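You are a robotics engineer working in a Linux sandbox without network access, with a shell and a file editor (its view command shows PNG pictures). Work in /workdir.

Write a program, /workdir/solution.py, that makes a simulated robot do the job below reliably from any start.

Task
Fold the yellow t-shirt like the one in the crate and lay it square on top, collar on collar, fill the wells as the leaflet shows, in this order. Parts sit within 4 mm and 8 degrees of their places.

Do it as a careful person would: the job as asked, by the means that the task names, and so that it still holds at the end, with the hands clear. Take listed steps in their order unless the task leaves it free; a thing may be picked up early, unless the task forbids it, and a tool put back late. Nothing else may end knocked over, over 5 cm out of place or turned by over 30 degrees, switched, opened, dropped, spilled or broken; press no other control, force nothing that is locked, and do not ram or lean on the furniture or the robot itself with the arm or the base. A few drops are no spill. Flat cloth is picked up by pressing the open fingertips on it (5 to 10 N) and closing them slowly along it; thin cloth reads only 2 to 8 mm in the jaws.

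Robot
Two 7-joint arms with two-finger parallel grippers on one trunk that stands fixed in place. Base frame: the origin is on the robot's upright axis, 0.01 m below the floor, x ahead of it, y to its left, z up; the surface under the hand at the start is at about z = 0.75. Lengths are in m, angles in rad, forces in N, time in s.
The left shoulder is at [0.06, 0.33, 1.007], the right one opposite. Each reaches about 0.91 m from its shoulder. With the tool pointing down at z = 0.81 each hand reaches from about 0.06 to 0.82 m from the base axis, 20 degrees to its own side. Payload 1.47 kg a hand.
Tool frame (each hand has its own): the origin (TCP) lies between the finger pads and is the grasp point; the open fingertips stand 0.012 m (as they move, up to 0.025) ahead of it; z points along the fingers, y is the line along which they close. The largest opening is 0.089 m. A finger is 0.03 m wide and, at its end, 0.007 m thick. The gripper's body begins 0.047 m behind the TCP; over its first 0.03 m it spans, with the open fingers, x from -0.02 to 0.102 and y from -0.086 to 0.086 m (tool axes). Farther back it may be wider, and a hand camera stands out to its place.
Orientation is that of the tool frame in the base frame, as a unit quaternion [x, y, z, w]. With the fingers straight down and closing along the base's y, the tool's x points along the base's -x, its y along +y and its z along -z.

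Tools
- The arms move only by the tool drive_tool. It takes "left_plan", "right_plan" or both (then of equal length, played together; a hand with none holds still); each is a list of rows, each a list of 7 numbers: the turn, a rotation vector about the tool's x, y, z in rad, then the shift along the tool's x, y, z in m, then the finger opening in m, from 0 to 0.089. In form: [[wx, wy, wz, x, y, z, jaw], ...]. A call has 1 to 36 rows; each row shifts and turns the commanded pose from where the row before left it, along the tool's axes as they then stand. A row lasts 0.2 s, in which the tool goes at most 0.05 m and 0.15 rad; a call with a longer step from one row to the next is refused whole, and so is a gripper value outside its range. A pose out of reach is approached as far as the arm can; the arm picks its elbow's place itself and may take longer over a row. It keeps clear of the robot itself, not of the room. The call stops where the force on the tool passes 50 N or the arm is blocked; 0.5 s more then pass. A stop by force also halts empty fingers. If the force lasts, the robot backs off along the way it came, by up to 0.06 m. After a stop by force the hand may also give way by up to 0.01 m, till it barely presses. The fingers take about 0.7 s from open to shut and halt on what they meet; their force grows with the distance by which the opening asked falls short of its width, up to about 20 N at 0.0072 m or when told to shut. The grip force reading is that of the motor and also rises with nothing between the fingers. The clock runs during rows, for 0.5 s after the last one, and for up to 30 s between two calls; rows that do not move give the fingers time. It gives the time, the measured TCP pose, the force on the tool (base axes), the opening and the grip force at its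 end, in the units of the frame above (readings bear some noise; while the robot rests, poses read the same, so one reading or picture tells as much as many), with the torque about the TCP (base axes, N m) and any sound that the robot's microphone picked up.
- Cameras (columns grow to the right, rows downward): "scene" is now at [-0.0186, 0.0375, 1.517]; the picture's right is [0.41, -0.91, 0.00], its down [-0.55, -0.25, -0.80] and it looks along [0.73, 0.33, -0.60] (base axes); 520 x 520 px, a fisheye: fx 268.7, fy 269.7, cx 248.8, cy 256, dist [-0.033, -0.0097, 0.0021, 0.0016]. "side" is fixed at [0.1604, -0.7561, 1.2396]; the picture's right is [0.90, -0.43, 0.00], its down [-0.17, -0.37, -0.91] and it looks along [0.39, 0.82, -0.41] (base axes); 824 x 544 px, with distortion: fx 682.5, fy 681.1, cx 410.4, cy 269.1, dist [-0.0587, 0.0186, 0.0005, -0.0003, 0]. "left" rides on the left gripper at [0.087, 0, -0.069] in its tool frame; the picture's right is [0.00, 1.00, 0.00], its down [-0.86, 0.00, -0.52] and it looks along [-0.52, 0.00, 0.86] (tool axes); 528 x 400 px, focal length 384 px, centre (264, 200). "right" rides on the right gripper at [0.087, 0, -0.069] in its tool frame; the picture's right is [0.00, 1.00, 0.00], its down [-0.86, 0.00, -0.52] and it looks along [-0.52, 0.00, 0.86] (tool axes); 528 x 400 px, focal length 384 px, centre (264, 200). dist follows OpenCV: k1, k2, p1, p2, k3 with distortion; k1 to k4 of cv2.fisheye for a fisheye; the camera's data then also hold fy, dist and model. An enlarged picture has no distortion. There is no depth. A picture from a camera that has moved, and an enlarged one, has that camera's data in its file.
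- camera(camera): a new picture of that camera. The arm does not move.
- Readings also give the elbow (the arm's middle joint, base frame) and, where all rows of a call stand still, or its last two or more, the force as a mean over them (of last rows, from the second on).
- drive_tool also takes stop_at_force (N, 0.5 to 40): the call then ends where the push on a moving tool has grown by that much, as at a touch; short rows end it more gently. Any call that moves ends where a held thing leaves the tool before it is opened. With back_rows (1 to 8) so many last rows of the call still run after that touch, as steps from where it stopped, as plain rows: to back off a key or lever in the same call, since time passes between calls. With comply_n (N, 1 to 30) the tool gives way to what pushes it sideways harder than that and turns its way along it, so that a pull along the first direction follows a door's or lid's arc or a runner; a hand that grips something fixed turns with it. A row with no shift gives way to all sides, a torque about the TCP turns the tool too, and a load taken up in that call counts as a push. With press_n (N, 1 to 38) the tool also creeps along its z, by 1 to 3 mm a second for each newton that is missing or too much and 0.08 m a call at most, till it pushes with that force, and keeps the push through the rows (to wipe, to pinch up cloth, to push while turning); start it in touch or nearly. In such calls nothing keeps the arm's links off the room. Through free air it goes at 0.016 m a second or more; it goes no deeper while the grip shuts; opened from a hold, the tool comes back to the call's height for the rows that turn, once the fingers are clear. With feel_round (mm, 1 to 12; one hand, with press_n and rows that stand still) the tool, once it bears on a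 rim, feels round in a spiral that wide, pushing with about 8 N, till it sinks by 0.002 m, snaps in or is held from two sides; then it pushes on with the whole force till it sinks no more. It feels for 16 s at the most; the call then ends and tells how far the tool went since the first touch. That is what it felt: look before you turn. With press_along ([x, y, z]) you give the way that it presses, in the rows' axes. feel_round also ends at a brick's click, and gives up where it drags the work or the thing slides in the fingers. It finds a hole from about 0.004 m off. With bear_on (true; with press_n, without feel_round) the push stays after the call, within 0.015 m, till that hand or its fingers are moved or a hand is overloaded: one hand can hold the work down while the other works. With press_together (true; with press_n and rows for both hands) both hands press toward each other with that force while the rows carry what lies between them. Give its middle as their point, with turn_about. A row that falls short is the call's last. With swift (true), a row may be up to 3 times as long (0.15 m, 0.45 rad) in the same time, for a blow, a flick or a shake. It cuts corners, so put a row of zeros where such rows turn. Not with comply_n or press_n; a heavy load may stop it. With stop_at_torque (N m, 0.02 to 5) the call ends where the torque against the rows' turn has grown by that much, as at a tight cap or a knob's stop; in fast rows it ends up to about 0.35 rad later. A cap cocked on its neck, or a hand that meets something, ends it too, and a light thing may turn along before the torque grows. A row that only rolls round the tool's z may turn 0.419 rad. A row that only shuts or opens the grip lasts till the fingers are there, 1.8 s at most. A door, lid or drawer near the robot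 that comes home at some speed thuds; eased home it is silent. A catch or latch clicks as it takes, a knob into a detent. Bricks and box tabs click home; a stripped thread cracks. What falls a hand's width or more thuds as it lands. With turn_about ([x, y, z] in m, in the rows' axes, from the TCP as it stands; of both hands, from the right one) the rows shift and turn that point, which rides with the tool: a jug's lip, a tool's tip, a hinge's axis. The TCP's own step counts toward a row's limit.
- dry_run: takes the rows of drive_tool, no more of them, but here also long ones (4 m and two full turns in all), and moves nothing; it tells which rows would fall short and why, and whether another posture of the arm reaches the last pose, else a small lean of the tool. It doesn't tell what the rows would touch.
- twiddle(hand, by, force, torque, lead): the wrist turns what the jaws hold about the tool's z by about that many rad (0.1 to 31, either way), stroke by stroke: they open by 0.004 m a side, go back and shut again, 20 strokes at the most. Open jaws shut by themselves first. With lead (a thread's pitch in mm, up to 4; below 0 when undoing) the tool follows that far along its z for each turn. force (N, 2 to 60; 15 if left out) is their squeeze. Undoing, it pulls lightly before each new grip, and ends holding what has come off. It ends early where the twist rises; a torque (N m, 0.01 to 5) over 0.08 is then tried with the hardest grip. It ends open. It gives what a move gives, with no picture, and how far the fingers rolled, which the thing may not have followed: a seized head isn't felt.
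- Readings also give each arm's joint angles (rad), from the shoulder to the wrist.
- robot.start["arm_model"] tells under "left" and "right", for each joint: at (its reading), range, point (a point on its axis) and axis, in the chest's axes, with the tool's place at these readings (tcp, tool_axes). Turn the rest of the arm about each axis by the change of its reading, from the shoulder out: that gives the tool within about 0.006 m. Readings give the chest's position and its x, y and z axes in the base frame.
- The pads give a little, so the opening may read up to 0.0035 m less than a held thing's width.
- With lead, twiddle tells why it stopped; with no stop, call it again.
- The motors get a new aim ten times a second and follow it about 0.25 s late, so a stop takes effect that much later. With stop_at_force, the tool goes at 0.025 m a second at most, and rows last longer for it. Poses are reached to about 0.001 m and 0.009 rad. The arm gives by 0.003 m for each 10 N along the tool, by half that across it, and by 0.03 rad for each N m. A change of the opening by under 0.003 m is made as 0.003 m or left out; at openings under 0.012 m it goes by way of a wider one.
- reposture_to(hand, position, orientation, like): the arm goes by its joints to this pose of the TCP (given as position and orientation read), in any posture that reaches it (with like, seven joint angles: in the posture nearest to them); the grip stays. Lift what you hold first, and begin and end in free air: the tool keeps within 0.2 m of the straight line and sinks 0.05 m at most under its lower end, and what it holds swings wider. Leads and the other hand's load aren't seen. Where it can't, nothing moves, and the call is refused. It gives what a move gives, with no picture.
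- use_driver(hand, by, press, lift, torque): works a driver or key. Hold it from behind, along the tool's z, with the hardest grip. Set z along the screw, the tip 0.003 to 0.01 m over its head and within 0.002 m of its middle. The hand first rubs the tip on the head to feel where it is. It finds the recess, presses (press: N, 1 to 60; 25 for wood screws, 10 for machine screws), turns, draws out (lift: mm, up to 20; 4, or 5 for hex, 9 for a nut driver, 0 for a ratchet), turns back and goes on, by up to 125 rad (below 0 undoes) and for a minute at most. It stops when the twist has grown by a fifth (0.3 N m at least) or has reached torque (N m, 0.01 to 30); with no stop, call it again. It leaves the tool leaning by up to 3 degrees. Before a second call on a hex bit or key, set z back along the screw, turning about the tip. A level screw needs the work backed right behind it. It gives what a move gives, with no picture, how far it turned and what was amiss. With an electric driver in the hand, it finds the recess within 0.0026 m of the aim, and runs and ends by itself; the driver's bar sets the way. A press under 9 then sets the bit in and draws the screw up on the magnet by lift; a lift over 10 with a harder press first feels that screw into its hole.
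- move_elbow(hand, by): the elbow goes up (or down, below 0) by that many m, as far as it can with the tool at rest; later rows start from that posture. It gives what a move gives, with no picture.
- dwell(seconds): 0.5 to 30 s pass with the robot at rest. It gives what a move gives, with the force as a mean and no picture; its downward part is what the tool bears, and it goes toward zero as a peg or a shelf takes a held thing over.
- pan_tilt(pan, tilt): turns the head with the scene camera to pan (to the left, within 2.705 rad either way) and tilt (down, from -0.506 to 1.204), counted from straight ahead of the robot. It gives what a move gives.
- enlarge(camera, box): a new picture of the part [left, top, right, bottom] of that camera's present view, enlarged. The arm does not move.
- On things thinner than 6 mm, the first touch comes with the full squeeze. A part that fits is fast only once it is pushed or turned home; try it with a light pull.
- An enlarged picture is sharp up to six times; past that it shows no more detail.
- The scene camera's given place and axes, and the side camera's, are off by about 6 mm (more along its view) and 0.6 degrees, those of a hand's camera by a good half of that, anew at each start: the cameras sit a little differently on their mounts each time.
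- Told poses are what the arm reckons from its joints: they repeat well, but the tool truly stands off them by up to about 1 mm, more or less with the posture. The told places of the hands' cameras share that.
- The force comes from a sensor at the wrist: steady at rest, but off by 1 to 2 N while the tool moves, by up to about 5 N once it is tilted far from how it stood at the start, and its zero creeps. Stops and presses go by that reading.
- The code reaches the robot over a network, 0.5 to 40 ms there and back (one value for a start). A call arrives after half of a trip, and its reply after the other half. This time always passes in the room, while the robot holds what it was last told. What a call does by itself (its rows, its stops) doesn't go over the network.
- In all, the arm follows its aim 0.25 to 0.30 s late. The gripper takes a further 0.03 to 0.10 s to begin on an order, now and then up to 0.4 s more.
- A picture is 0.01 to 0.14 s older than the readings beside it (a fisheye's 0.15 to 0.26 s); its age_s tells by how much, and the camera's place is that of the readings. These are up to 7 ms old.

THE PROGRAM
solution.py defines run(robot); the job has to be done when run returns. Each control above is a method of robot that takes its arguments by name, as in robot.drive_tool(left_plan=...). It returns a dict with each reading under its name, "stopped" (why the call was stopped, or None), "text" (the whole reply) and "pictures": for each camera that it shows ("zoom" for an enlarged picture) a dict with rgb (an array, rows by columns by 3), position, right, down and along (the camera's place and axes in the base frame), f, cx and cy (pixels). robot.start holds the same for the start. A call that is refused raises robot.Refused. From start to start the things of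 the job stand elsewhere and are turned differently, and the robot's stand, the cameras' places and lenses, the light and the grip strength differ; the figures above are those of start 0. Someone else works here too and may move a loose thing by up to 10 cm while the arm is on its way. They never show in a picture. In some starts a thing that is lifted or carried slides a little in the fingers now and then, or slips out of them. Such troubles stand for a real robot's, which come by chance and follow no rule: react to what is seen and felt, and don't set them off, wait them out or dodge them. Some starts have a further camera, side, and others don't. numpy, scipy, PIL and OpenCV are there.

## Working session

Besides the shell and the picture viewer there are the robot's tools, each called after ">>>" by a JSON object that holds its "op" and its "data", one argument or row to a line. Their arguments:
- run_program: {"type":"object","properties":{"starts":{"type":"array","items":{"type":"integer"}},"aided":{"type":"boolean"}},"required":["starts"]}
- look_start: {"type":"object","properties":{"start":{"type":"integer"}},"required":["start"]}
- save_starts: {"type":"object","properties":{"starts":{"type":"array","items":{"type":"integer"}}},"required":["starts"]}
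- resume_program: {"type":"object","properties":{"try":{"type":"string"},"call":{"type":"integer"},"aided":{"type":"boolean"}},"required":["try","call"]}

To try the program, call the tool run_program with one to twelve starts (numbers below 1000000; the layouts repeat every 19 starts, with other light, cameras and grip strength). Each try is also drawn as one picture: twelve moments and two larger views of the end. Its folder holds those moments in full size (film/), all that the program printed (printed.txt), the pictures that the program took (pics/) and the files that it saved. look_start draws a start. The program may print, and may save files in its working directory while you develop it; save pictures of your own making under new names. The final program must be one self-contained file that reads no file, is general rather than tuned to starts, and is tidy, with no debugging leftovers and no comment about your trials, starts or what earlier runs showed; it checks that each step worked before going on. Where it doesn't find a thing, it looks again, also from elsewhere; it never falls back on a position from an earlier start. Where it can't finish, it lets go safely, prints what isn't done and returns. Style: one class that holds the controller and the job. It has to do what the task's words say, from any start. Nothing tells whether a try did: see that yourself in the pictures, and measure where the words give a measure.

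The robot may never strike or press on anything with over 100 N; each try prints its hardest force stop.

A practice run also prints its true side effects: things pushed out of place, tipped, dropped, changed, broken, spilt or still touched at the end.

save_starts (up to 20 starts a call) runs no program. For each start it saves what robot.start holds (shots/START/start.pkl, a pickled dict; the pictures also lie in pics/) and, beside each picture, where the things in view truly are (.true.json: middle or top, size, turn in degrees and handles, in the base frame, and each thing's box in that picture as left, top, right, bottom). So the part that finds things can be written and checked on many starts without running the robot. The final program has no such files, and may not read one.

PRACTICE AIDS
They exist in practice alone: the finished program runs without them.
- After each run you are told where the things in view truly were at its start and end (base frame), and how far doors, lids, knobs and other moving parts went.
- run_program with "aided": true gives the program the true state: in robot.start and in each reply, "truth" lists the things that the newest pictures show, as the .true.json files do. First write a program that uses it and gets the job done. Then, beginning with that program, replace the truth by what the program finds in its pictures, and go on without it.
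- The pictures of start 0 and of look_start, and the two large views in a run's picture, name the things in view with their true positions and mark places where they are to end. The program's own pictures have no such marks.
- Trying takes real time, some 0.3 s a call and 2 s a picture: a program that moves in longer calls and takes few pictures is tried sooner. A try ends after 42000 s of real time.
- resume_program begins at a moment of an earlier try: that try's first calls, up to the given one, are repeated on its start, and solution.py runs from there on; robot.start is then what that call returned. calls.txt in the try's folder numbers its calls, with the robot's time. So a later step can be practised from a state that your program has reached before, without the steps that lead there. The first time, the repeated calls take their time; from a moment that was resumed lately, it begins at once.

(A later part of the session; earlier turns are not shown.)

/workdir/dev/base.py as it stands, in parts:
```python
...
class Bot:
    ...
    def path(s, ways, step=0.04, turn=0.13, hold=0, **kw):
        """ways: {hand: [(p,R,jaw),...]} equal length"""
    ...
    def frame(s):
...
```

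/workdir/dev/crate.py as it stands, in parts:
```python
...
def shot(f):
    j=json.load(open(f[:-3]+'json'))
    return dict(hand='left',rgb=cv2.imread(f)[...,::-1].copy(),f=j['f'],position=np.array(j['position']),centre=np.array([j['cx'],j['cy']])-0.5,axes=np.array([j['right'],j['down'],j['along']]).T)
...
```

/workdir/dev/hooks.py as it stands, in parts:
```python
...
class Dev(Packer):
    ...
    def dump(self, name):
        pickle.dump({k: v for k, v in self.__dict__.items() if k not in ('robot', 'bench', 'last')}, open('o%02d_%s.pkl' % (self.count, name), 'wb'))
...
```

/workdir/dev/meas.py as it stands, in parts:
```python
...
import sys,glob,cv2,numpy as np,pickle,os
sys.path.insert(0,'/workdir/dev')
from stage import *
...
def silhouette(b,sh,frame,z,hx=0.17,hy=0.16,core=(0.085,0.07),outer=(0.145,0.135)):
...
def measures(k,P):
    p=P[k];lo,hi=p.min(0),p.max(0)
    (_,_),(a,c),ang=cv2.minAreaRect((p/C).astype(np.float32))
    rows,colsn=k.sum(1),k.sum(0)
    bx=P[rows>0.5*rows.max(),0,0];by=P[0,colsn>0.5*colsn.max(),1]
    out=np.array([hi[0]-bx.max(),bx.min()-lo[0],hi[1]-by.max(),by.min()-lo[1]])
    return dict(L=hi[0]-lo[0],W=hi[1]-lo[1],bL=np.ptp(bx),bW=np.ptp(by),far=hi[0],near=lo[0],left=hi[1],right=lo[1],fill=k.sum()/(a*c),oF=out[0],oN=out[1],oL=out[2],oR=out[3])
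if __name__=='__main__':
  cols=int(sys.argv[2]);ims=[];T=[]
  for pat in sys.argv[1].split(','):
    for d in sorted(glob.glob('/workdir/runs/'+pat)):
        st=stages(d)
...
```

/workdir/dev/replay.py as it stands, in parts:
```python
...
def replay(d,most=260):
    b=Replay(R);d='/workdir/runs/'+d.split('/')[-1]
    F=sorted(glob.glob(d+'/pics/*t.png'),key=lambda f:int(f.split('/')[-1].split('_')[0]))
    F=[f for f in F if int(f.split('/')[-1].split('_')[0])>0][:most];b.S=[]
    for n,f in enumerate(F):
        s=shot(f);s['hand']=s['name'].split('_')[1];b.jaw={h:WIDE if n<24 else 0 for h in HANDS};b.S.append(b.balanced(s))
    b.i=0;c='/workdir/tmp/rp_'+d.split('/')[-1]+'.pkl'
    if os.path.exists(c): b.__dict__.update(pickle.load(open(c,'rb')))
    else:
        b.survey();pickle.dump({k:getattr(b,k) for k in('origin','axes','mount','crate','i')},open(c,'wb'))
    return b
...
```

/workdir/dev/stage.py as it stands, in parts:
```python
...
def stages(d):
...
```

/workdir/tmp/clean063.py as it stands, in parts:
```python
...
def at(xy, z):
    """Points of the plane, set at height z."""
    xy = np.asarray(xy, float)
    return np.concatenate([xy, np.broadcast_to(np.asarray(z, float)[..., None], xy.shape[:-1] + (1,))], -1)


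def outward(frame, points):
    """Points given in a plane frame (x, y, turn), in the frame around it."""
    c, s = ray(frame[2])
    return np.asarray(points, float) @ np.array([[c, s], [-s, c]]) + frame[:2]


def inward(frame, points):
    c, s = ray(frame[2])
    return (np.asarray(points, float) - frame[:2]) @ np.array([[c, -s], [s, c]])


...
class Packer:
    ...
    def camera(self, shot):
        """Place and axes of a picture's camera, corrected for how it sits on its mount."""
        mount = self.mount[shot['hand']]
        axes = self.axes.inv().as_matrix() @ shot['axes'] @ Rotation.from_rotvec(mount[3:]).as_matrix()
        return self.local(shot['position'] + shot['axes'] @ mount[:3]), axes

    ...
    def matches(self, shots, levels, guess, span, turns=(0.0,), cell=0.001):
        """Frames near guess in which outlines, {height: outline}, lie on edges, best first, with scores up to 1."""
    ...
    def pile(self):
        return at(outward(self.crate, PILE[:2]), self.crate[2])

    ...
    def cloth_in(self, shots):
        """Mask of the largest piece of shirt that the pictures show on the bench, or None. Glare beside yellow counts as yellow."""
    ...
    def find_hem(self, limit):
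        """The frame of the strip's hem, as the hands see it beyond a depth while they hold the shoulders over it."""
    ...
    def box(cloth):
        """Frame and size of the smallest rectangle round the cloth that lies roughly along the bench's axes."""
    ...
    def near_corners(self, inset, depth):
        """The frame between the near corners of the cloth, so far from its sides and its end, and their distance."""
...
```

View /workdir/tmp/a.png

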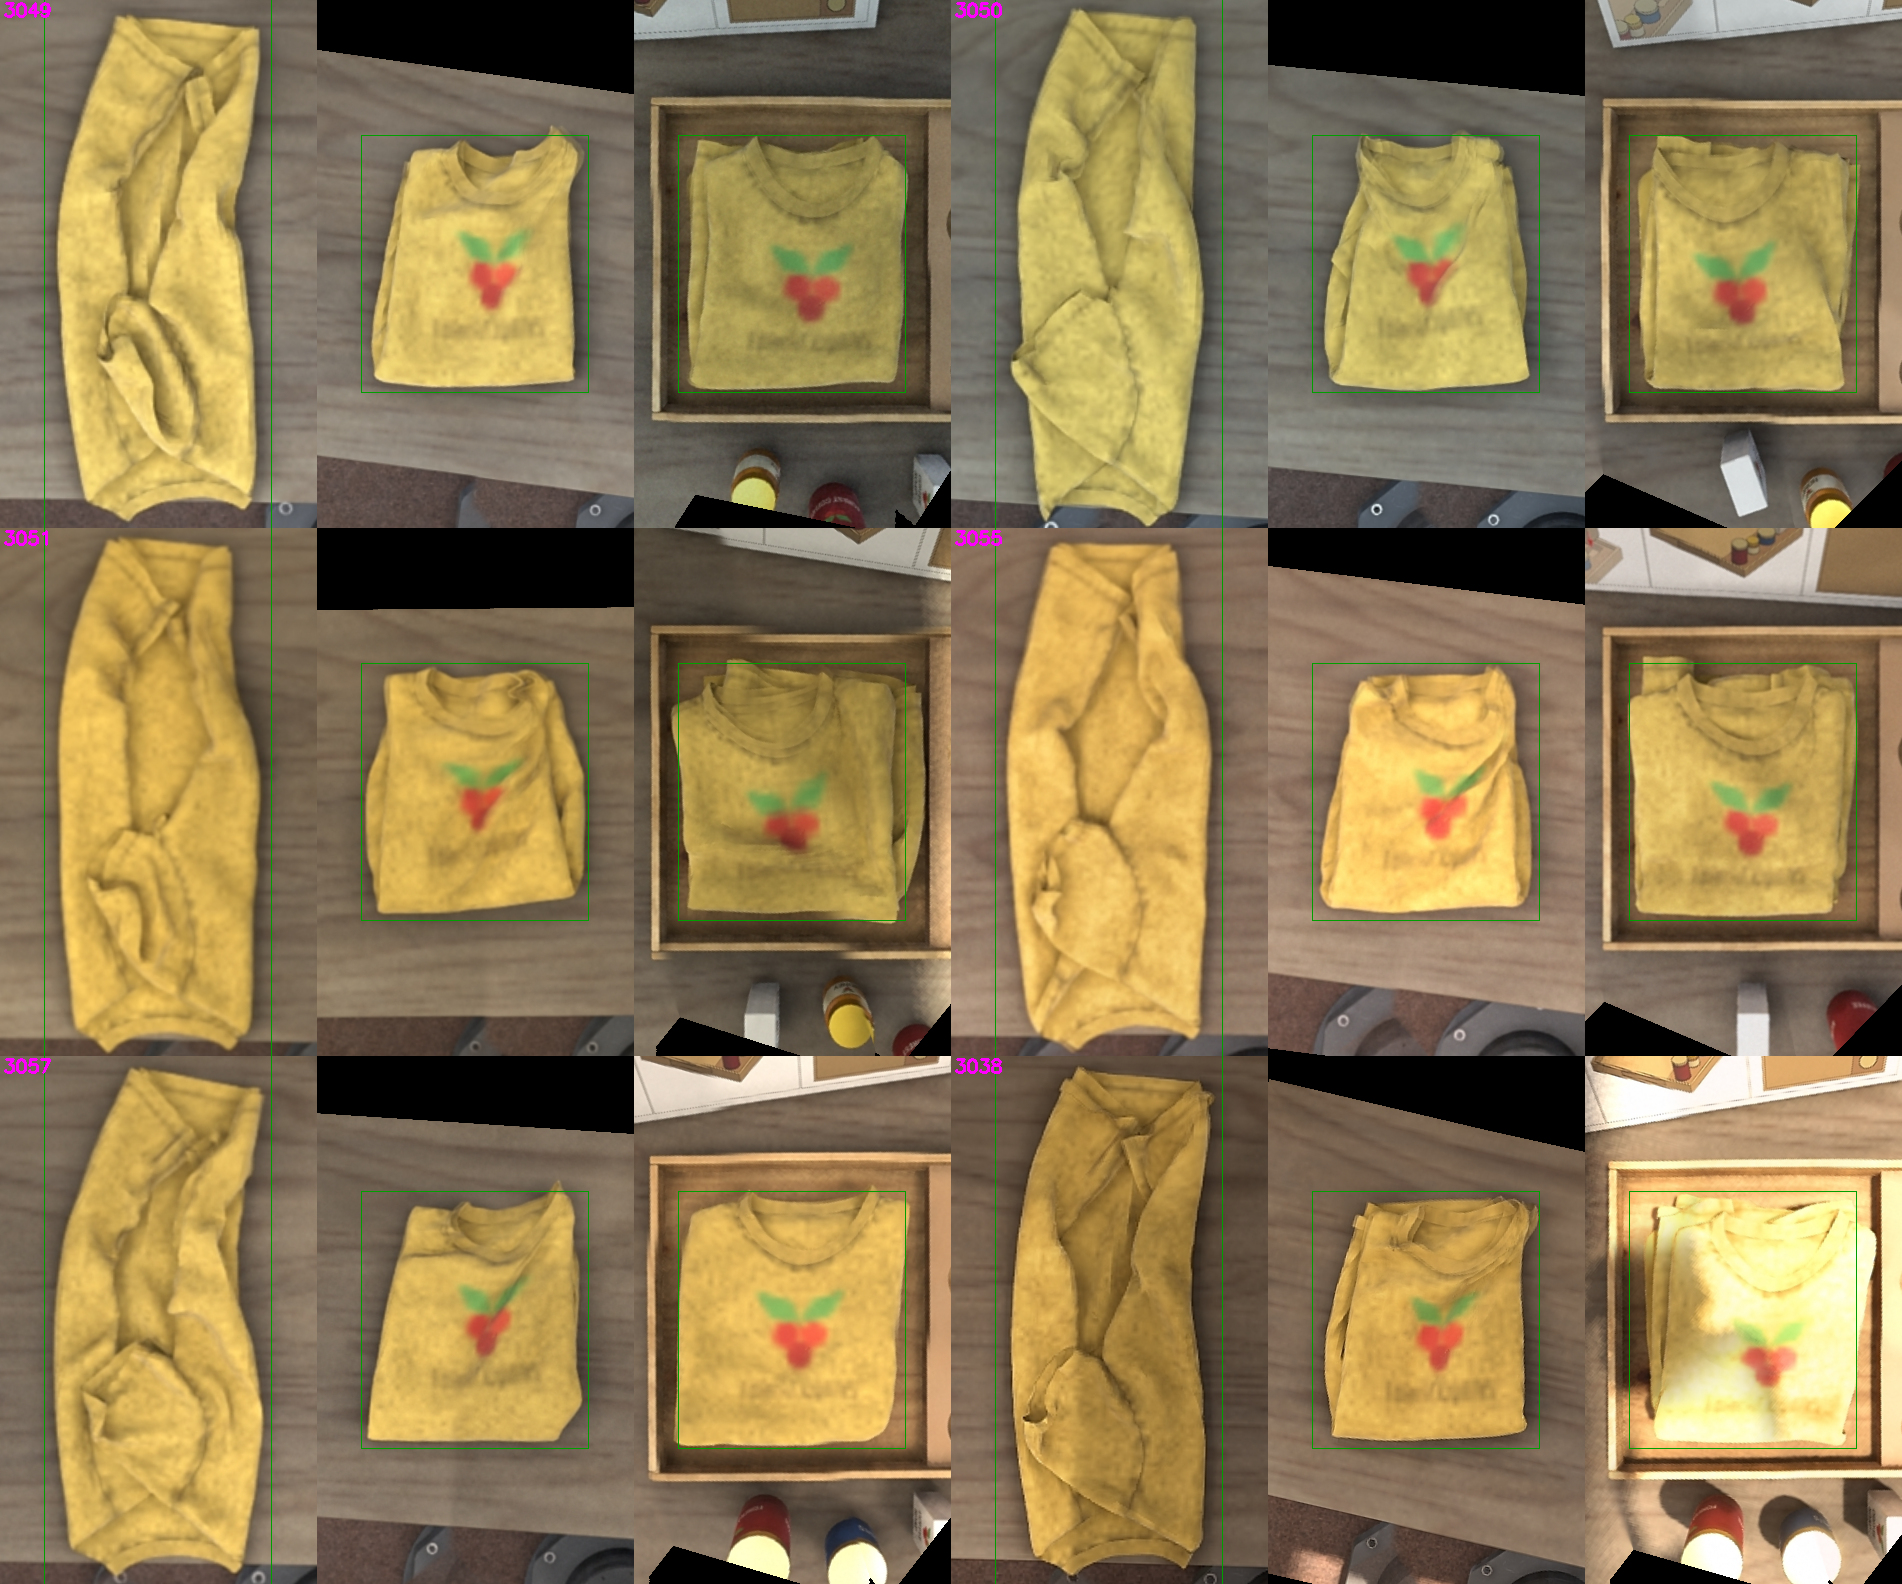

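```bash
cd /workdir && cat src/45_cloth.py
```

```text
    # ------------------------------------------------------------------ handling the shirt

    def level_way(self, h, places, z, yaw, jaw, lean=0.0, most=1.1):
        """Heading and lean, near those asked, that put both fingertips evenly on each of the places."""
        options = sorted((abs(turn) + 1.5 * abs(other - lean), yaw + turn, other)
                         for turn in np.arange(-1, 1.01, 0.1) for other in np.arange(-0.4, most + 0.01, 0.05))
        for reach, (_, yaw, lean) in product((WRIST_REACH, WRIST_REACH + 0.007), options):
            ways = [self.tips_at(xy, z, tool(yaw, lean), jaw) for xy in places]
            if all(self.stretch(h, *way[:2]) < reach and self.clearance(way, self.obstacles('shirt')) > -0.003 for way in ways):
                return yaw, lean
        raise RuntimeError('the shirt is out of reach')

    def touch(self, ways, force):
        """Set fingertips down near way points, one hand after the other. Gives the way points that press with force."""
        self.travel({h: (p + UP * 0.04, R, jaw) for h, (p, R, jaw) in ways.items()}, 0.12, 0.05)
        pressed = {}
        for h, (p, R, jaw) in ways.items():
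            idle = self.load(h)
            self.go(h, (p - UP * 0.02, R, jaw), step=0.004, stop_at_force=3)
            pressed[h] = self.pose(h)[0] - UP * np.clip(force - self.load(h) + idle, -8, force) * 0.0003, R, jaw
            self.note('touch', h, self.pose(h)[0] - p, self.load(h) - idle)
        return pressed

    def bear_down(self, h, way, *onward, **options):
        """Press the fingertips on the cloth at a way point, and keep pressing through the further ones."""
        start = self.touch({h: way}, 7)[h]
        self.go(h, start, start, start, *((at(p[:2], start[0][2]), R, jaw) for p, R, jaw in onward), step=0.015, rest=1,
                press_n=self.V.get('press', 6), press_along=way[1].inv().apply(-UP).tolist(), **options)
        self.note('bear', h, self.pose(h)[0][2] - start[0][2], self.axes.inv().apply(self.last[h + '_wrist_force']))

    def pinch(self, grips, jaw=0.05, cant=0.0, z=0.0, most=1.1):
        """Pinch up cloth at {hand: (place, heading of the tool)}. Gives the headings used."""
        poses = {h: self.level_way(h, [xy], z, yaw, jaw, cant, most) for h, (xy, yaw) in grips.items()}

        def way(h, deeper):
            xy, (yaw, lean) = grips[h][0], poses[h]
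            return self.tips_at(xy + deeper * self.inland(xy) + np.clip(0.04 * lean, -0.009, 0.009) * ray(yaw), z, tool(yaw, lean), jaw)

        for force, deeper in ((5, 0.0), (7, 0.012), (9, 0.024)):
            ways = self.touch({h: way(h, deeper) for h in grips if h not in self.holding}, force)
            self.move({h: [(p, R, jaw), (p - R.apply(UP) * (self.tip(0) - self.tip(jaw)), R, 0.0)] for h, (p, R, _) in ways.items()})
            self.note('pinch', {h: (np.round(grips[h][0], 3).tolist(), np.round(poses[h], 2).tolist(), self.width(h)) for h in grips})
            self.holding |= {h for h in ways if self.width(h) > 0.0013}
            if self.holding >= set(grips):
                return {h: poses[h][0] for h in grips}
        raise RuntimeError('the fingers have missed the cloth')

    def lead(self, ways, **options):
        """Move with cloth in the fingers, and check that it is still there."""
        self.move(ways, **options)
        self.note('lead', [(np.round(self.pose(h)[0] - ways[h][-1][0], 3).tolist(), self.width(h), np.round(self.last[h + '_joint angles'], 1).tolist()) for h in ways])
        if min(map(self.width, ways)) < 0.0004:
            raise RuntimeError('the cloth has slipped from the fingers')

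    def let_go(self, *hands, jaw=0.03):
        self.holding -= set(hands)
        self.move({h: [self.shifted(h, UP * z, jaw) for z in (0.002, 0.004, 0.09)] for h in hands})

    def abreast(self, span, yaws, *stops):
        """Way points for both hands, span apart, at stops (frame of their middle, height, least lean)."""
        def way(h, frame, z, lean):
            xy = outward(np.array(frame), [0, SIDE[h] * span / 2])
            for yaw in np.linspace(frame[2] + yaws[h], self.bearing(h, xy), 16)[:8]:
                turned = self.over(h, xy, z, yaw, 0.0, lean)
                if self.clearance(turned, self.obstacles('shirt')) > 0.004:
                    break
            return turned

        return {h: [way(h, *stop) for stop in stops] for h in HANDS}

    def fan_out(self, place, yaw, twist):
        """Lift the shirt by a tip till it hangs free, turn it, and lay it out toward the left.
        Gives the points that it then covers."""
        yaw = self.pinch(dict(left=(place, yaw)), 0.06)['left']
        y, turned = self.line, 0.2 + twist
        self.lead(dict(left=[self.over('left', xy, z, yaw + share * (turned - yaw)) for xy, z, share in (
            (place, 0.1, 0), ((place + [0.14, y]) / 2, 0.45, 0.3), ((0.08, y + 0.04), 0.58, 0.65), ((0.238, y - 0.21), 0.58, 1))]), rest=4)
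        self.lead(dict(left=[self.over('left', xy, z, turned) for xy, z in (
            ((0.226, y + 0.03), 0.29), ((0.214, y + 0.27), 0.04), ((0.21, y + 0.35), 0.012))]), step=0.1)
        self.let_go('left')
        return self.observe((0.22, self.line + 0.08))

    def within_reach(self, grips):
        """Where a tip is too far for the right hand, slide it nearer. Gives the grips on the tips as they then lie."""
        tips = {h: grips[h][0] for h in HANDS}
        excess = self.distance('right', tips['right']) - 0.81
        if excess < 0.06:
            return grips
        outs = {h: -self.inland(tips[h]) for h in HANDS}
        shift, place = -excess * ray(self.bearing('right', tips['right'])), tips['right'] - 0.055 * outs['right']
        self.slide_cloth(place, place + shift)
        cloth = self.observe((0.2, self.line))
        tips['right'] = tips['right'] + shift
        return {h: self.corner(cloth, cloth[np.argmax(cloth @ outs[h] - 0.5 * norm(cloth - tips[h]))]) for h in HANDS}

    def hang_up(self, grips):
        """Lift the shirt by two tips and stretch it between the hands. Gives their distance."""
        yaws, square = self.pinch(grips), dict(left=0.0, right=0.0)
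        (left, _), (right, _) = (grips[h] for h in HANDS)
        frame, aloft = at((left + right) / 2, heading(left - right) - np.pi / 2), ((0.2, self.line, 0), 0.43, 0)
        ways = self.abreast(min(0.44, norm(left - right)), {h: yaws[h] - frame[2] for h in HANDS}, (frame, 0.1, 0))
        self.lead({h: ways[h] + high for h, high in self.abreast(min(0.43, norm(left - right)), square, aloft).items()})
        self.lead(self.abreast(0.53, square, aloft), stop_at_force=3)
        span = norm(self.fingertips('left') - self.fingertips('right')) - 0.015
        self.note('span', span)
        return span

    def spread(self, grips, by_cuffs=True):
        """Hang the shirt up and lay it out toward the robot: as far as the bench's edge if it hangs by its cuffs,
        else just far enough to show its corners. Where the right hand cannot reach far, it is laid askew."""
        span, y, skew = self.hang_up(self.within_reach(grips)), self.line, 0.0
        x = self.depth('right', y - span / 2 - 0.08, 0.89)
        y -= np.clip(2 * (self.distance('right', (0.35, y - span / 2)) - 0.85), 0, 0.08 if x > 0.31 else 0.05)
        if not by_cuffs or span < 0.45:
            x = min(0.3, x - 0.03)
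            stops = (0, 0.33, 0), (x - 0.07, 0.38 - x, 0.3), (x - 0.07, 0.015, 0.3)
        else:
            if x < 0.31:
                skew = -np.arcsin(min(0.6, (0.37 - x) / (span / 2)))
            x = x - 0.02 - np.sin(skew) * span / 2 if skew else 0.385
            stops = (0.01, 0.36, 0), (0.19, 0.18, 0.4), (0.32, 0.05, 0.4), (0.355, 0.012, 0.3)
            if not self.print_shows(np.array([0.2, self.line, 0.38])):
                stops = stops[0], (0.19, 0.2, 0.4), (0.335, 0.115, 0.3), (0.235, 0.01, 0.3), (0.355, 0.008, 0.3)
        ways = self.abreast(span, dict(left=0.0, right=0.0), *((at(outward(np.array([x, y, skew]), [-back, 0]), skew), z, lean)
                                                               for back, z, lean in ((0, 0.4, 0), *stops)))
        self.lead({h: way[:1] for h, way in ways.items()}, rest=3, slack=0.04)
        self.lead({h: way[1:] for h, way in ways.items()})
        self.let_go(*HANDS)

    def brush_open(self, frame):
        """Hold the shirt down with one hand and brush its turned-back top over the bench's edge with the other."""
        bearing = self.bearing('right', (0.25, frame[1] - 0.09))
        pin = outward(frame, [0.25 - frame[0], -0.09 if bearing > 0.35 else -0.14])
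        pin -= max(0.0, self.distance('right', pin) - 0.865) * ray(bearing)
        self.bear_down('right', self.over('right', pin, 0.0, bearing, 0.024, 0.8), bear_on=True)
        self.holding.add('right')
        for x, y in ((0.168, 0), (0.118, 0.11), (0.108, -0.08)):
            start = outward(frame, [x - frame[0], y])
            start[0] -= max(0.0, 0.13 - inward(at(pin, bearing), start)[1]) / np.sin(bearing)
            if start[0] < 0.02:
                continue
            end = np.array([-0.025, start[1] + 0.3 * y])
            ways = [self.over('left', xy, z, np.pi / 2, 0.016) for xy, z in ((start, 0.05), (start, 0.008), (end, 0.008))]
            self.travel(dict(left=ways[0]), 0.07)
            self.go('left', *ways[1:], step=0.025, slack=0.05)
            self.note('pin', self.load('right'))
        self.turn_back(frame, pin)
        self.holding.clear()
        self.go('right', self.shifted('right', UP * 0.1))

    def turn_back(self, frame, pin):
        """Where the shirt has been dragged round the hand that holds it down, slide it back onto the bench."""
        def angle(cloth):
            return heading(cloth[np.argmax(cloth @ [1, 1])] - pin)

        before, goal = angle(self.bench[self.cloth]), outward(frame, [-0.12, 0.115])
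        for _ in range(2):
            turn = angle(self.observe((0.26, frame[1] + 0.14), 0.5)) - before
            self.note('DRAGGED', turn)
            if turn < 0.07:
                break
            self.slide_cloth(outward(at(pin, turn), goal - pin), goal, -turn)

    def slide_cloth(self, place, goal, turn=0.0):
        """Press open fingertips on the shirt and slide it over the bench."""
        h = self.handier(place, goal)
        yaw, lean = self.level_way(h, [place, goal], 0.0, 0.0, 0.085)
        self.bear_down(h, *(self.tips_at(xy, 0.0, tool(yaw + share * turn, lean), 0.085) for xy, share in ((place, -0.5), (goal, 0.5))))
        self.go(h, self.shifted(h, UP * 0.15))

    def handier(self, *places):
        """The left hand, unless the places are far for it and less so for the right one."""
        return min(HANDS, key=lambda h: max(0.8, *(self.distance(h, xy) for xy in places)))

    def fold_depth(self, y, side):
        """The greatest depth at which a hand can fold in a side of the shirt whose middle lies at y."""
        return max(min(self.depth(h, y + side * 0.165, 0.87), self.depth(h, y + side * 0.044, 0.885)) for h in HANDS)

    def shunt(self, frame):
        """Turn the shirt straighter by pulling it at the end that has room, so that the rest trails."""
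        if frame[0] < 0.385:
            place = outward(frame, [-0.07, 0.12 * np.sign(frame[2])])
            self.slide_cloth(place, place + min(0.15, 0.38 - place[0]) * ray(0.7 * frame[2]), -0.6 * frame[2])
        else:
            self.slide_cloth(outward(frame, [-0.28, 0]), np.array([0.078, frame[1]]), -frame[2])

    def open_top(self):
        """Where the shirt's body lies flat, turn it straight, open its top and draw it onto the bench
        as far as leaves its hem in reach. Gives what fit_shirt gives."""
        (frame, body, top), shunted, drawn = self.fit_shirt(), False, False
        for _ in range(7):
            self.note('FIT', frame, body, top)
            y = np.clip(frame[1], self.line - 0.02, max(self.line, frame[1] - 0.05))
            goal = np.array([np.clip(min(self.fold_depth(y, side) for side in (1, -1)) + 0.05, 0.415, HEM), y])
            if body > 0.02 + 0.02 * (shunted or drawn):
                break
            shunted = not drawn and (abs(frame[2]) > 0.2 or (shunted and frame[0] >= 0.385))
            if shunted:
                self.shunt(frame)
            elif frame[0] - 0.1 * abs(frame[2]) > goal[0] - 0.025:
                break
            else:
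                if frame[0] < 0.39 and not drawn:
                    self.brush_open(frame)
                hold = np.array([-max(0.09, self.distance(self.nearer(goal), goal) - 0.84), np.clip(0.35 * frame[2], -0.1, 0.1)])
                self.slide_cloth(outward(frame, hold), goal + hold, -frame[2])
                drawn = True
            self.observe((0.24, y))
            frame, body, top = self.fit_shirt()
        return frame, body, top

    def unfold(self):
        """Bring the shirt to lie flat on its face, with its collar toward the robot. Gives its frame.
        It is spread by its cuffs where they show, and else fanned out from a tip and spread by the fan's ends."""
        self.observe((0.22, self.line + 0.12))
        fans, spreads = cycle(((LEFT, 0.0), (FAR + 0.4 * LEFT, 0.0), (LEFT, -np.pi), (-LEFT, 0.0))), 0
        for _ in range(self.V.get('rounds', 16)):
            frame, body, top = self.open_top()
            cloth, face_up = self.bench[self.cloth], body < 0.02 and self.face_up()
            if body < 0.015 and top < 0.03 and not face_up:
                return frame
            cuffs = None if face_up or spreads == 2 else self.cuffs(cloth)
            spreads = spreads + 1 if cuffs else 0
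            self.note('ROUND', 'cuffs' if cuffs else 'flip' if face_up else 'fan')
            if cuffs:
                self.spread(cuffs)
            elif self.heaped:
                self.heaped = False
                cloth = self.fan_out(*self.loose_end(cloth), -np.pi)
                self.spread(self.fan_tips(cloth), by_cuffs=not self.face_up())
            else:
                toward, twist = (-LEFT, 0.0) if face_up else next(fans)
                for _ in range(5):
                    cloth = self.fan_out(*self.corner(cloth, cloth[np.argmax(cloth @ toward)]), twist)
                    apex, toward, twist = cloth[np.argmax(cloth @ LEFT)], -LEFT, 0.0
                    if face_up or norm(cloth - apex).max() > 0.49:
                        break
                end = cloth[np.argmax(norm(cloth - apex) - 0.5 * np.maximum(norm(cloth - self.shoulder('right')[:2]), 0.92))]
                self.spread(dict(left=self.corner(cloth, apex), right=self.corner(cloth, end, 0.0)), by_cuffs=False)
            self.observe((0.2, self.line))
        raise RuntimeError('the shirt does not come to lie flat')

    def fold_over(self, start, end, stroke):
        """Pinch the cloth's edge, lay it over in an arc and stroke it down."""
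        h = self.handier(start, end)
        yaw, lean = self.level_way(h, [start, end], 0.0, wrap(heading(end - start) + np.pi / 2, np.pi), 0.05, 0.35 * (start[0] > 0.38))
        self.pinch({h: (start, yaw)}, cant=lean)
        R, top = self.pose(h)[1], 0.42 * norm(end - start)
        self.lead({h: [self.tips_at(start + share * (end - start), 0.013 + rise * top, R, 0.0)
                       for share, rise in ((0.04, 0.25), (0.18, 0.65), (0.5, 1), (0.82, 0.5), (1, 0))]})
        if stroke:
            self.holding.clear()
            on = end + 0.035 * unit(end - start)
            self.go(h, *(self.tips_at(xy, z, R, 0.024) for xy, z in ((end, 0.012), (end, 0.011), (on, 0.011), (on, 0.08))), step=0.03)
        else:
            self.let_go(h)

    def next_fold(self, frame, shirt, side, count):
        """Start and end of the next fold, after so many, of one side of the shirt, whose points are given with that side
        toward +y, and whether it is the sleeve's. None once the side is straight."""
        reach = self.fold_depth(frame[1], side) - outward(frame, [0, side * 0.165])[0]
        (x, edge), hem, first = shirt[np.argmax(shirt @ [0.05, 1])], shirt[np.argmax(shirt @ [1, 1]), 0], count == 0
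        sleeve = not first and x < -0.25 and edge > 0.16
        self.note('EDGE', side, count, x, edge)
        if sleeve:
            x, end = shirt[np.argmax(shirt @ [-0.3, 1]), 0] + 0.035, (-0.304, -0.035 + 0.006 * side)
        elif edge + 0.05 * x > (0.087 if count == 2 else 0.105):
            x = min(hem - 0.025, reach, hem if first else x)
            end = min(x - (hem + 0.005) * (x > hem - 0.06) - 0.015 * first, reach - 0.015), 0.044 if first else 0.05
        else:
            return None
        return np.array([(x, shirt[abs(shirt[:, 0] - x) < 0.006, 1].max() - 0.008), end]), sleeve

    def fold_sides(self, frame):
        """Fold in the hem's corner, the sleeve and whatever else lies too far out, on one side and then on the other.
        The opposite edge tells how far the shirt's middle line has crept meanwhile."""
        def flank(side):
            x, y = inward(frame, self.bench[self.cloth]).T
            return side * np.array([np.max(side * y * (abs(x - row) < 0.01)) for row in rows])

        rows, creep = np.linspace(-0.24, -0.04, 5), np.zeros(5)
        for side in (1, -1):
            opposite = flank(-side) - creep
            for n in range(5):
                x, y = inward(frame, self.bench[self.cloth]).T
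                fold = self.next_fold(frame, np.stack([x, side * (y - np.interp(x, rows, creep))], 1), side, n)
                if fold is None:
                    break
                (x, y), sleeve = fold[0].T, fold[1]
                self.fold_over(*outward(frame, np.stack([x, side * y + np.interp(x, rows, creep)], 1)), sleeve)
                self.observe((0.24, frame[1]))
                creep = np.clip(flank(-side) - opposite, -0.035, 0.035)
        if frame[0] < HEM - 0.024:
            y = self.box(self.bench[self.cloth])[0][1]
            goal = np.array([min(HEM - 0.1, max(self.depth(h, y, 0.86) for h in HANDS)), y])
            self.slide_cloth(goal - (HEM - frame[0]) * FAR, goal)
            self.observe((0.24, y))
        length, width = self.box(self.bench[self.cloth])[1]
        self.note('STRIP', length, width)
        if length < 0.42 or not 0.16 < width < 0.25:
            raise RuntimeError('the sides have not folded straight')

    def near_corners(self, inset, depth):
        """The frame between the near corners of the cloth, so far from its sides and its end, and their distance."""
        cloth = self.bench[self.cloth]
        frame, size = self.box(cloth)
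        x, y = inward(frame, cloth).T
        across = y[abs(x + size[0] / 2 - 0.05) < 0.01]
        span = max(np.ptp(across) - 2 * inset, 0.135)
        left, right = (outward(frame, [x[abs(y - across.mean() - side * (span / 2 - 0.01)) < 0.005].min() + depth,
                                       across.mean() + side * span / 2]) for side in (1, -1))
        return at((left + right) / 2, heading(left - right) - np.pi / 2), span

    def pinch_abreast(self, frame, span, jaw):
        """Pinch with both hands side by side, neither wrist leaning toward the other."""
        self.pinch({h: (outward(frame, [0, SIDE[h] * span / 2]), frame[2] + OUTWARD[h]) for h in HANDS}, jaw, most=0.0)

    def draw_depth(self, y):
        """How far toward the robot the hands can draw the shirt along a line across the bench."""
        x = self.shoulder('left')[0]
        return max(-0.14, x + 0.65 * (self.depth('left', y + 0.075, 0.27) - x))

    def shift_strip(self, y):
        """Slide the folded strip sideways by turns at its two ends, till it lies near a line across the bench."""
        for _ in range(8):
            cloth = self.bench[self.cloth]
            ends = [cloth[abs(cloth[:, 0] - x) < 0.02].mean(0) for x in np.percentile(cloth[:, 0], [22, 78])]
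            place = max(ends, key=lambda end: abs(end[1] - y))
            if abs(place[1] - y) < 0.022:
                break
            shift = np.clip(0.9 * (y - place[1]), -0.08, 0.08)
            self.slide_cloth(place, place + shift * LEFT, shift / 0.29 * np.sign(place[0] - cloth[:, 0].mean()))
            self.observe((0.24, place[1]))

    def fold_in_half(self):
        """Take the strip by both shoulders, draw it back until its hem is in reach, and lay the shoulders on the hem.
        What the hands lack in room to draw back, they make up by lifting."""
        y = self.box(self.bench[self.cloth])[0][1]
        if abs(y - self.fold_line) > 0.05:
            self.shift_strip(self.fold_line)
        y = y if 0 < y - self.fold_line < 0.05 and self.distance('right', (0.27, y - 0.075)) < 0.83 else self.fold_line
        grip, span = self.near_corners(0.018, 0.014)
        back = self.draw_depth(y)
        lack = max(0.0, back + 0.426 - self.depth('right', y - 0.075, 0.885))
        self.pinch_abreast(grip, span, 0.06)
        arc = (0, 0.04 + 1.3 * lack), (0.035 - 0.1 * lack, 0.077 + 0.8 * lack), (0.13 - 0.4 * lack, 0.11 + 0.3 * lack), (0.31 - lack, 0.11)
        self.lead(self.abreast(span, OUTWARD, (grip, 0.02 + 0.3 * grip[0], 0), *(((back + on, y, 0), z, 0) for on, z in arc)), rest=1)
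        hem = self.find_hem(back + 0.33 - lack)
        self.note('HEM', hem, back, lack)
        gathered = np.clip(6 * sum(map(self.width, HANDS)) - 0.04, 0.0, 0.04)
        stops = [(at(outward(hem, [x - gathered, 0]), hem[2]), z, 0) for x, z in ((-0.025, 0.06), (0, 0.02))]
        self.lead(self.abreast(span, OUTWARD, *stops), step=0.04, slack=0.04)
        self.let_go(*HANDS)
        if hem[0] < 0.25:
            self.slide_cloth(outward(hem, [-0.07, 0]), np.array([0.195, y + 0.02]), -hem[2])
        self.find_packet()

    def lay_aside(self, h):
        """Lift the held shirt clear of everything and put it down in a heap on the free part of the bench."""
        ys = self.line + np.array(dict(left=(0.05, 0.28), right=(-0.1, -0.1))[h])
        stops = (self.fingertips(h)[:2], 0.5), ((0.2, ys[0]), 0.55), ((0.2, ys[1]), 0.05)
        self.go(h, *(self.over(h, xy, z, self.yaw(h)) for xy, z in stops), slack=np.inf)

    def fetch_shirt(self):
        """Take the shirt away from the crate, whether it lies in it or beside it."""
        if self.cloth is None:
            self.cloth = beyond(self.pile(), PILE[2:], self.bench) < 0
            self.pinch(dict(left=(outward(self.pile(), [-0.06, 0.06]), 0.0)), 0.06, z=PILE_TOP + 0.005)
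        else:
            self.pinch(dict(left=self.loose_end(self.observe((0.22, self.line)))), 0.06)
        self.lay_aside('left')
        self.let_go('left')
        self.observe((0.22, self.line + 0.12))

    def lay_on_pile(self):
        """Take the folded shirt by the corners of its fold and lay it on the one in the crate, collar first."""
        frame = self.find_packet()
        grip, span = self.near_corners(0.035, 0.017)
        self.pinch_abreast(grip, span, 0.07)
        self.folded = False
        pile, hang = at(outward(self.pile(), [0.004, 0.005]), self.crate[2]), PILE[2] - 0.041

        def stop(base, x, z):
            return at(outward(base, [PILE[2] / 2 + x, 0]), base[2]), z, 0.0

        high = hang + RIM + 0.03
        self.lead(self.abreast(span, OUTWARD, stop(frame, -hang, 0.04), stop(frame, -0.5 * hang, high),
                               *(stop(pile, x, high) for x in (-0.03, -0.01, -0.005, -0.005)),
                               *(stop(pile, -0.009 - back * hang, PILE_TOP + 0.012 + rise * hang)
                                 for back, rise in ((-0.02, 1), (0.2, 0.82), (0.6, 0.5), (0.95, 0.12), (1, 0)))), step=0.07)
        self.snap('held')
        self.holding.clear()
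        self.move({h: [self.tips_at(self.fingertips(h)[:2] - back * ray(pile[2]), PILE_TOP + z, self.pose(h)[1], 0.045)
                       for back, z in self.V.get('off', ((0.006, 0.015), (0.012, 0.018), (0.014, 0.024), (0.02, 0.05), (0.02, 0.1)))] for h in HANDS}, 0.03)
        self.cloth = None

    def check_pile(self):
        """Check that the shirt keeps to the pile's edges and size, with its print over that of the other."""
        over, berries = self.inspect_pile()
        self.end()
        centred = len(berries) > BERRIES / 3 and abs(np.median(berries, 0) - PRINT).max() < 0.023
        if over.max() > 0.02 or over.sum(0).max() > 0.018 or not centred:
            raise RuntimeError('the shirt does not lie square on the other')
```

```bash
cd /workdir && cat > dev/collar.py <<'E'
"""collar.py RUNGLOB cols : collar place on packet and pile, hem offset at the half fold"""
import sys
sys.path.insert(0,'/workdir/dev')
from meas import *
def U(a,c,lo=0.25):
    t=np.linspace(lo,np.pi-lo,40);p=np.stack([-c*np.sin(t),a*np.cos(t)],1);return p,np.arctan2(np.cos(t)/a,-np.sin(t)/c)
SH=[np.concatenate(v) for v in zip(U(0.060,0.074),U(0.044,0.056))]
def collar(b,sh,frame,z):
    f,s=next(b.matches(sh,{z:SH},at(outward(frame,[0.115,0]),frame[2]),(0.03,0.045),np.arange(-0.2,0.21,0.1),0.0015))
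    return np.array([*inward(frame,f[:2]),f[2]-frame[2],s]),f
def one(d):
    cv2.setNumThreads(1)
    st=stages(d)
    if not st: return None
    b,obs,pk,sh=st;o=dict(d=d.split('start')[-1])
    im,k,P=silhouette(b,sh,b.pile(),0.036);o.update(measures(k,P))
    c,f=collar(b,sh,b.pile(),0.04);o['cx'],o['cy'],_,o['cs']=c;o['own']=c[1]-(o['left']+o['right'])/2
    im=im.copy();i=((inward(b.pile(),outward(f,SH[0]))-P[0,0])/C).astype(int);im[tuple(i.T)]=255,0,255
    b.cloth=b.cloth_in(pk[-1]);g,span=b.near_corners(0.035,0.017);fr,sz=b.box(b.bench[b.cloth]);o['pW']=sz[1];o['gturn']=g[2]-fr[2]
    q=inward(g,b.bench[b.cloth]);far=q[abs(q[:,0]-0.175)<0.01,1];o['shear']=(far.max()+far.min())/2
    mid=q[abs(q[:,0]-0.09)<0.02,1];o['midL'],o['midR']=mid.max(),mid.min();o['span']=span
    n0,n1=[int(s['name'].split('_')[0]) for s in (obs[-1][1],pk[-1][0])]
    F=sorted([(int(f.split('/')[-1].split('_')[0]),f) for f in glob.glob(d+'/pics/*t.png')]);F=[x for x in F if n0<x[0]<n1]
    two=[[shot(a[1]),shot(c[1])] for a,c in zip(F,F[1:]) if c[0]-a[0]==1][-1];it=iter(two);b.picture=lambda h:next(it)
    eye=np.mean([b.camera(s)[0] for s in two],0)
    try: hem=b.find_hem(eye[0]-0.02)
    except RuntimeError: hem=eye*np.nan
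    o['hemy'],o['hemt'],o['hemx']=hem[1]-eye[1],hem[2],hem[0]-eye[0]
    cl=b.bench[b.cloth_in(obs[-1])];fr,sz=b.box(cl);q=inward(fr,cl)
    m=[(lambda v:(v.max()+v.min())/2)(q[abs(q[:,0]-x)<0.01,1]) for x in(-0.19,-0.02,0.2)];o['bow']=m[2]-m[1]+(m[0]-m[1]);o['sturn']=fr[2];o['sy']=fr[1]-eye[1]
    im=np.ascontiguousarray(im[::-1,::-1,::-1]);cv2.putText(im,o['d'],(3,16),0,0.6,(255,0,255),2)
    return o,im
if __name__=='__main__':
    from multiprocessing import Pool
    D=[d for p in sys.argv[1].split(',') for d in sorted(glob.glob('/workdir/runs/'+p))];cols=int(sys.argv[2])
    Rs=[r for r in Pool(2).map(one,D,1) if r];pickle.dump([r[0] for r in Rs],open('/workdir/tmp/collar.pkl','wb'))
    keys='W own cy cx cs pW gturn shear midL midR hemy hemt bow sturn sy'.split()
    print('        ',' '.join('%5s'%k for k in keys))
    for o,_ in Rs: print(o['d'].rjust(5),'%2d'%(int(o['d'])%19),' '.join('%5.0f'%(1000*o[k]) for k in keys))
    w=1900//cols;ims=[cv2.resize(r[1],(w,w*340//320),interpolation=cv2.INTER_AREA) for r in Rs];ims+=[0*ims[0]]*(-len(ims)%cols)
    cv2.imwrite('/workdir/tmp/a.png',np.vstack([np.hstack(ims[i:i+cols]) for i in range(0,len(ims),cols)]))
E
timeout 570 python dev/collar.py '062_*,063_*' 8
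```

```text
multiprocessing.pool.RemoteTraceback: 
"""
Traceback (most recent call last):
  File "/workdir/dev/collar.py", line 30, in one
    m=[(lambda v:(v.max()+v.min())/2)(q[abs(q[:,0]-x)<0.01,1]) for x in(-0.19,-0.02,0.2)];o['bow']=m[2]-m[1]+(m[0]-m[1]);o['sturn']=fr[2];o['sy']=fr[1]-eye[1]
       ~~~~~~~~~~~~~~~~~~~~~~~~~~~~~~^^^^^^^^^^^^^^^^^^^^^^^^^
  File "/workdir/dev/collar.py", line 30, in <lambda>
    m=[(lambda v:(v.max()+v.min())/2)(q[abs(q[:,0]-x)<0.01,1]) for x in(-0.19,-0.02,0.2)];o['bow']=m[2]-m[1]+(m[0]-m[1]);o['sturn']=fr[2];o['sy']=fr[1]-eye[1]
                  ~~~~~^^
ValueError: zero-size array to reduction operation maximum which has no identity
"""

The above exception was the direct cause of the following exception:

Traceback (most recent call last):
  File "/workdir/dev/collar.py", line 36, in <module>
    Rs=[r for r in Pool(2).map(one,D,1) if r];pickle.dump([r[0] for r in Rs],open('/workdir/tmp/collar.pkl','wb'))
                   ~~~~~~~~~~~^^^^^^^^^
ValueError: zero-size array to reduction operation maximum which has no identity
```

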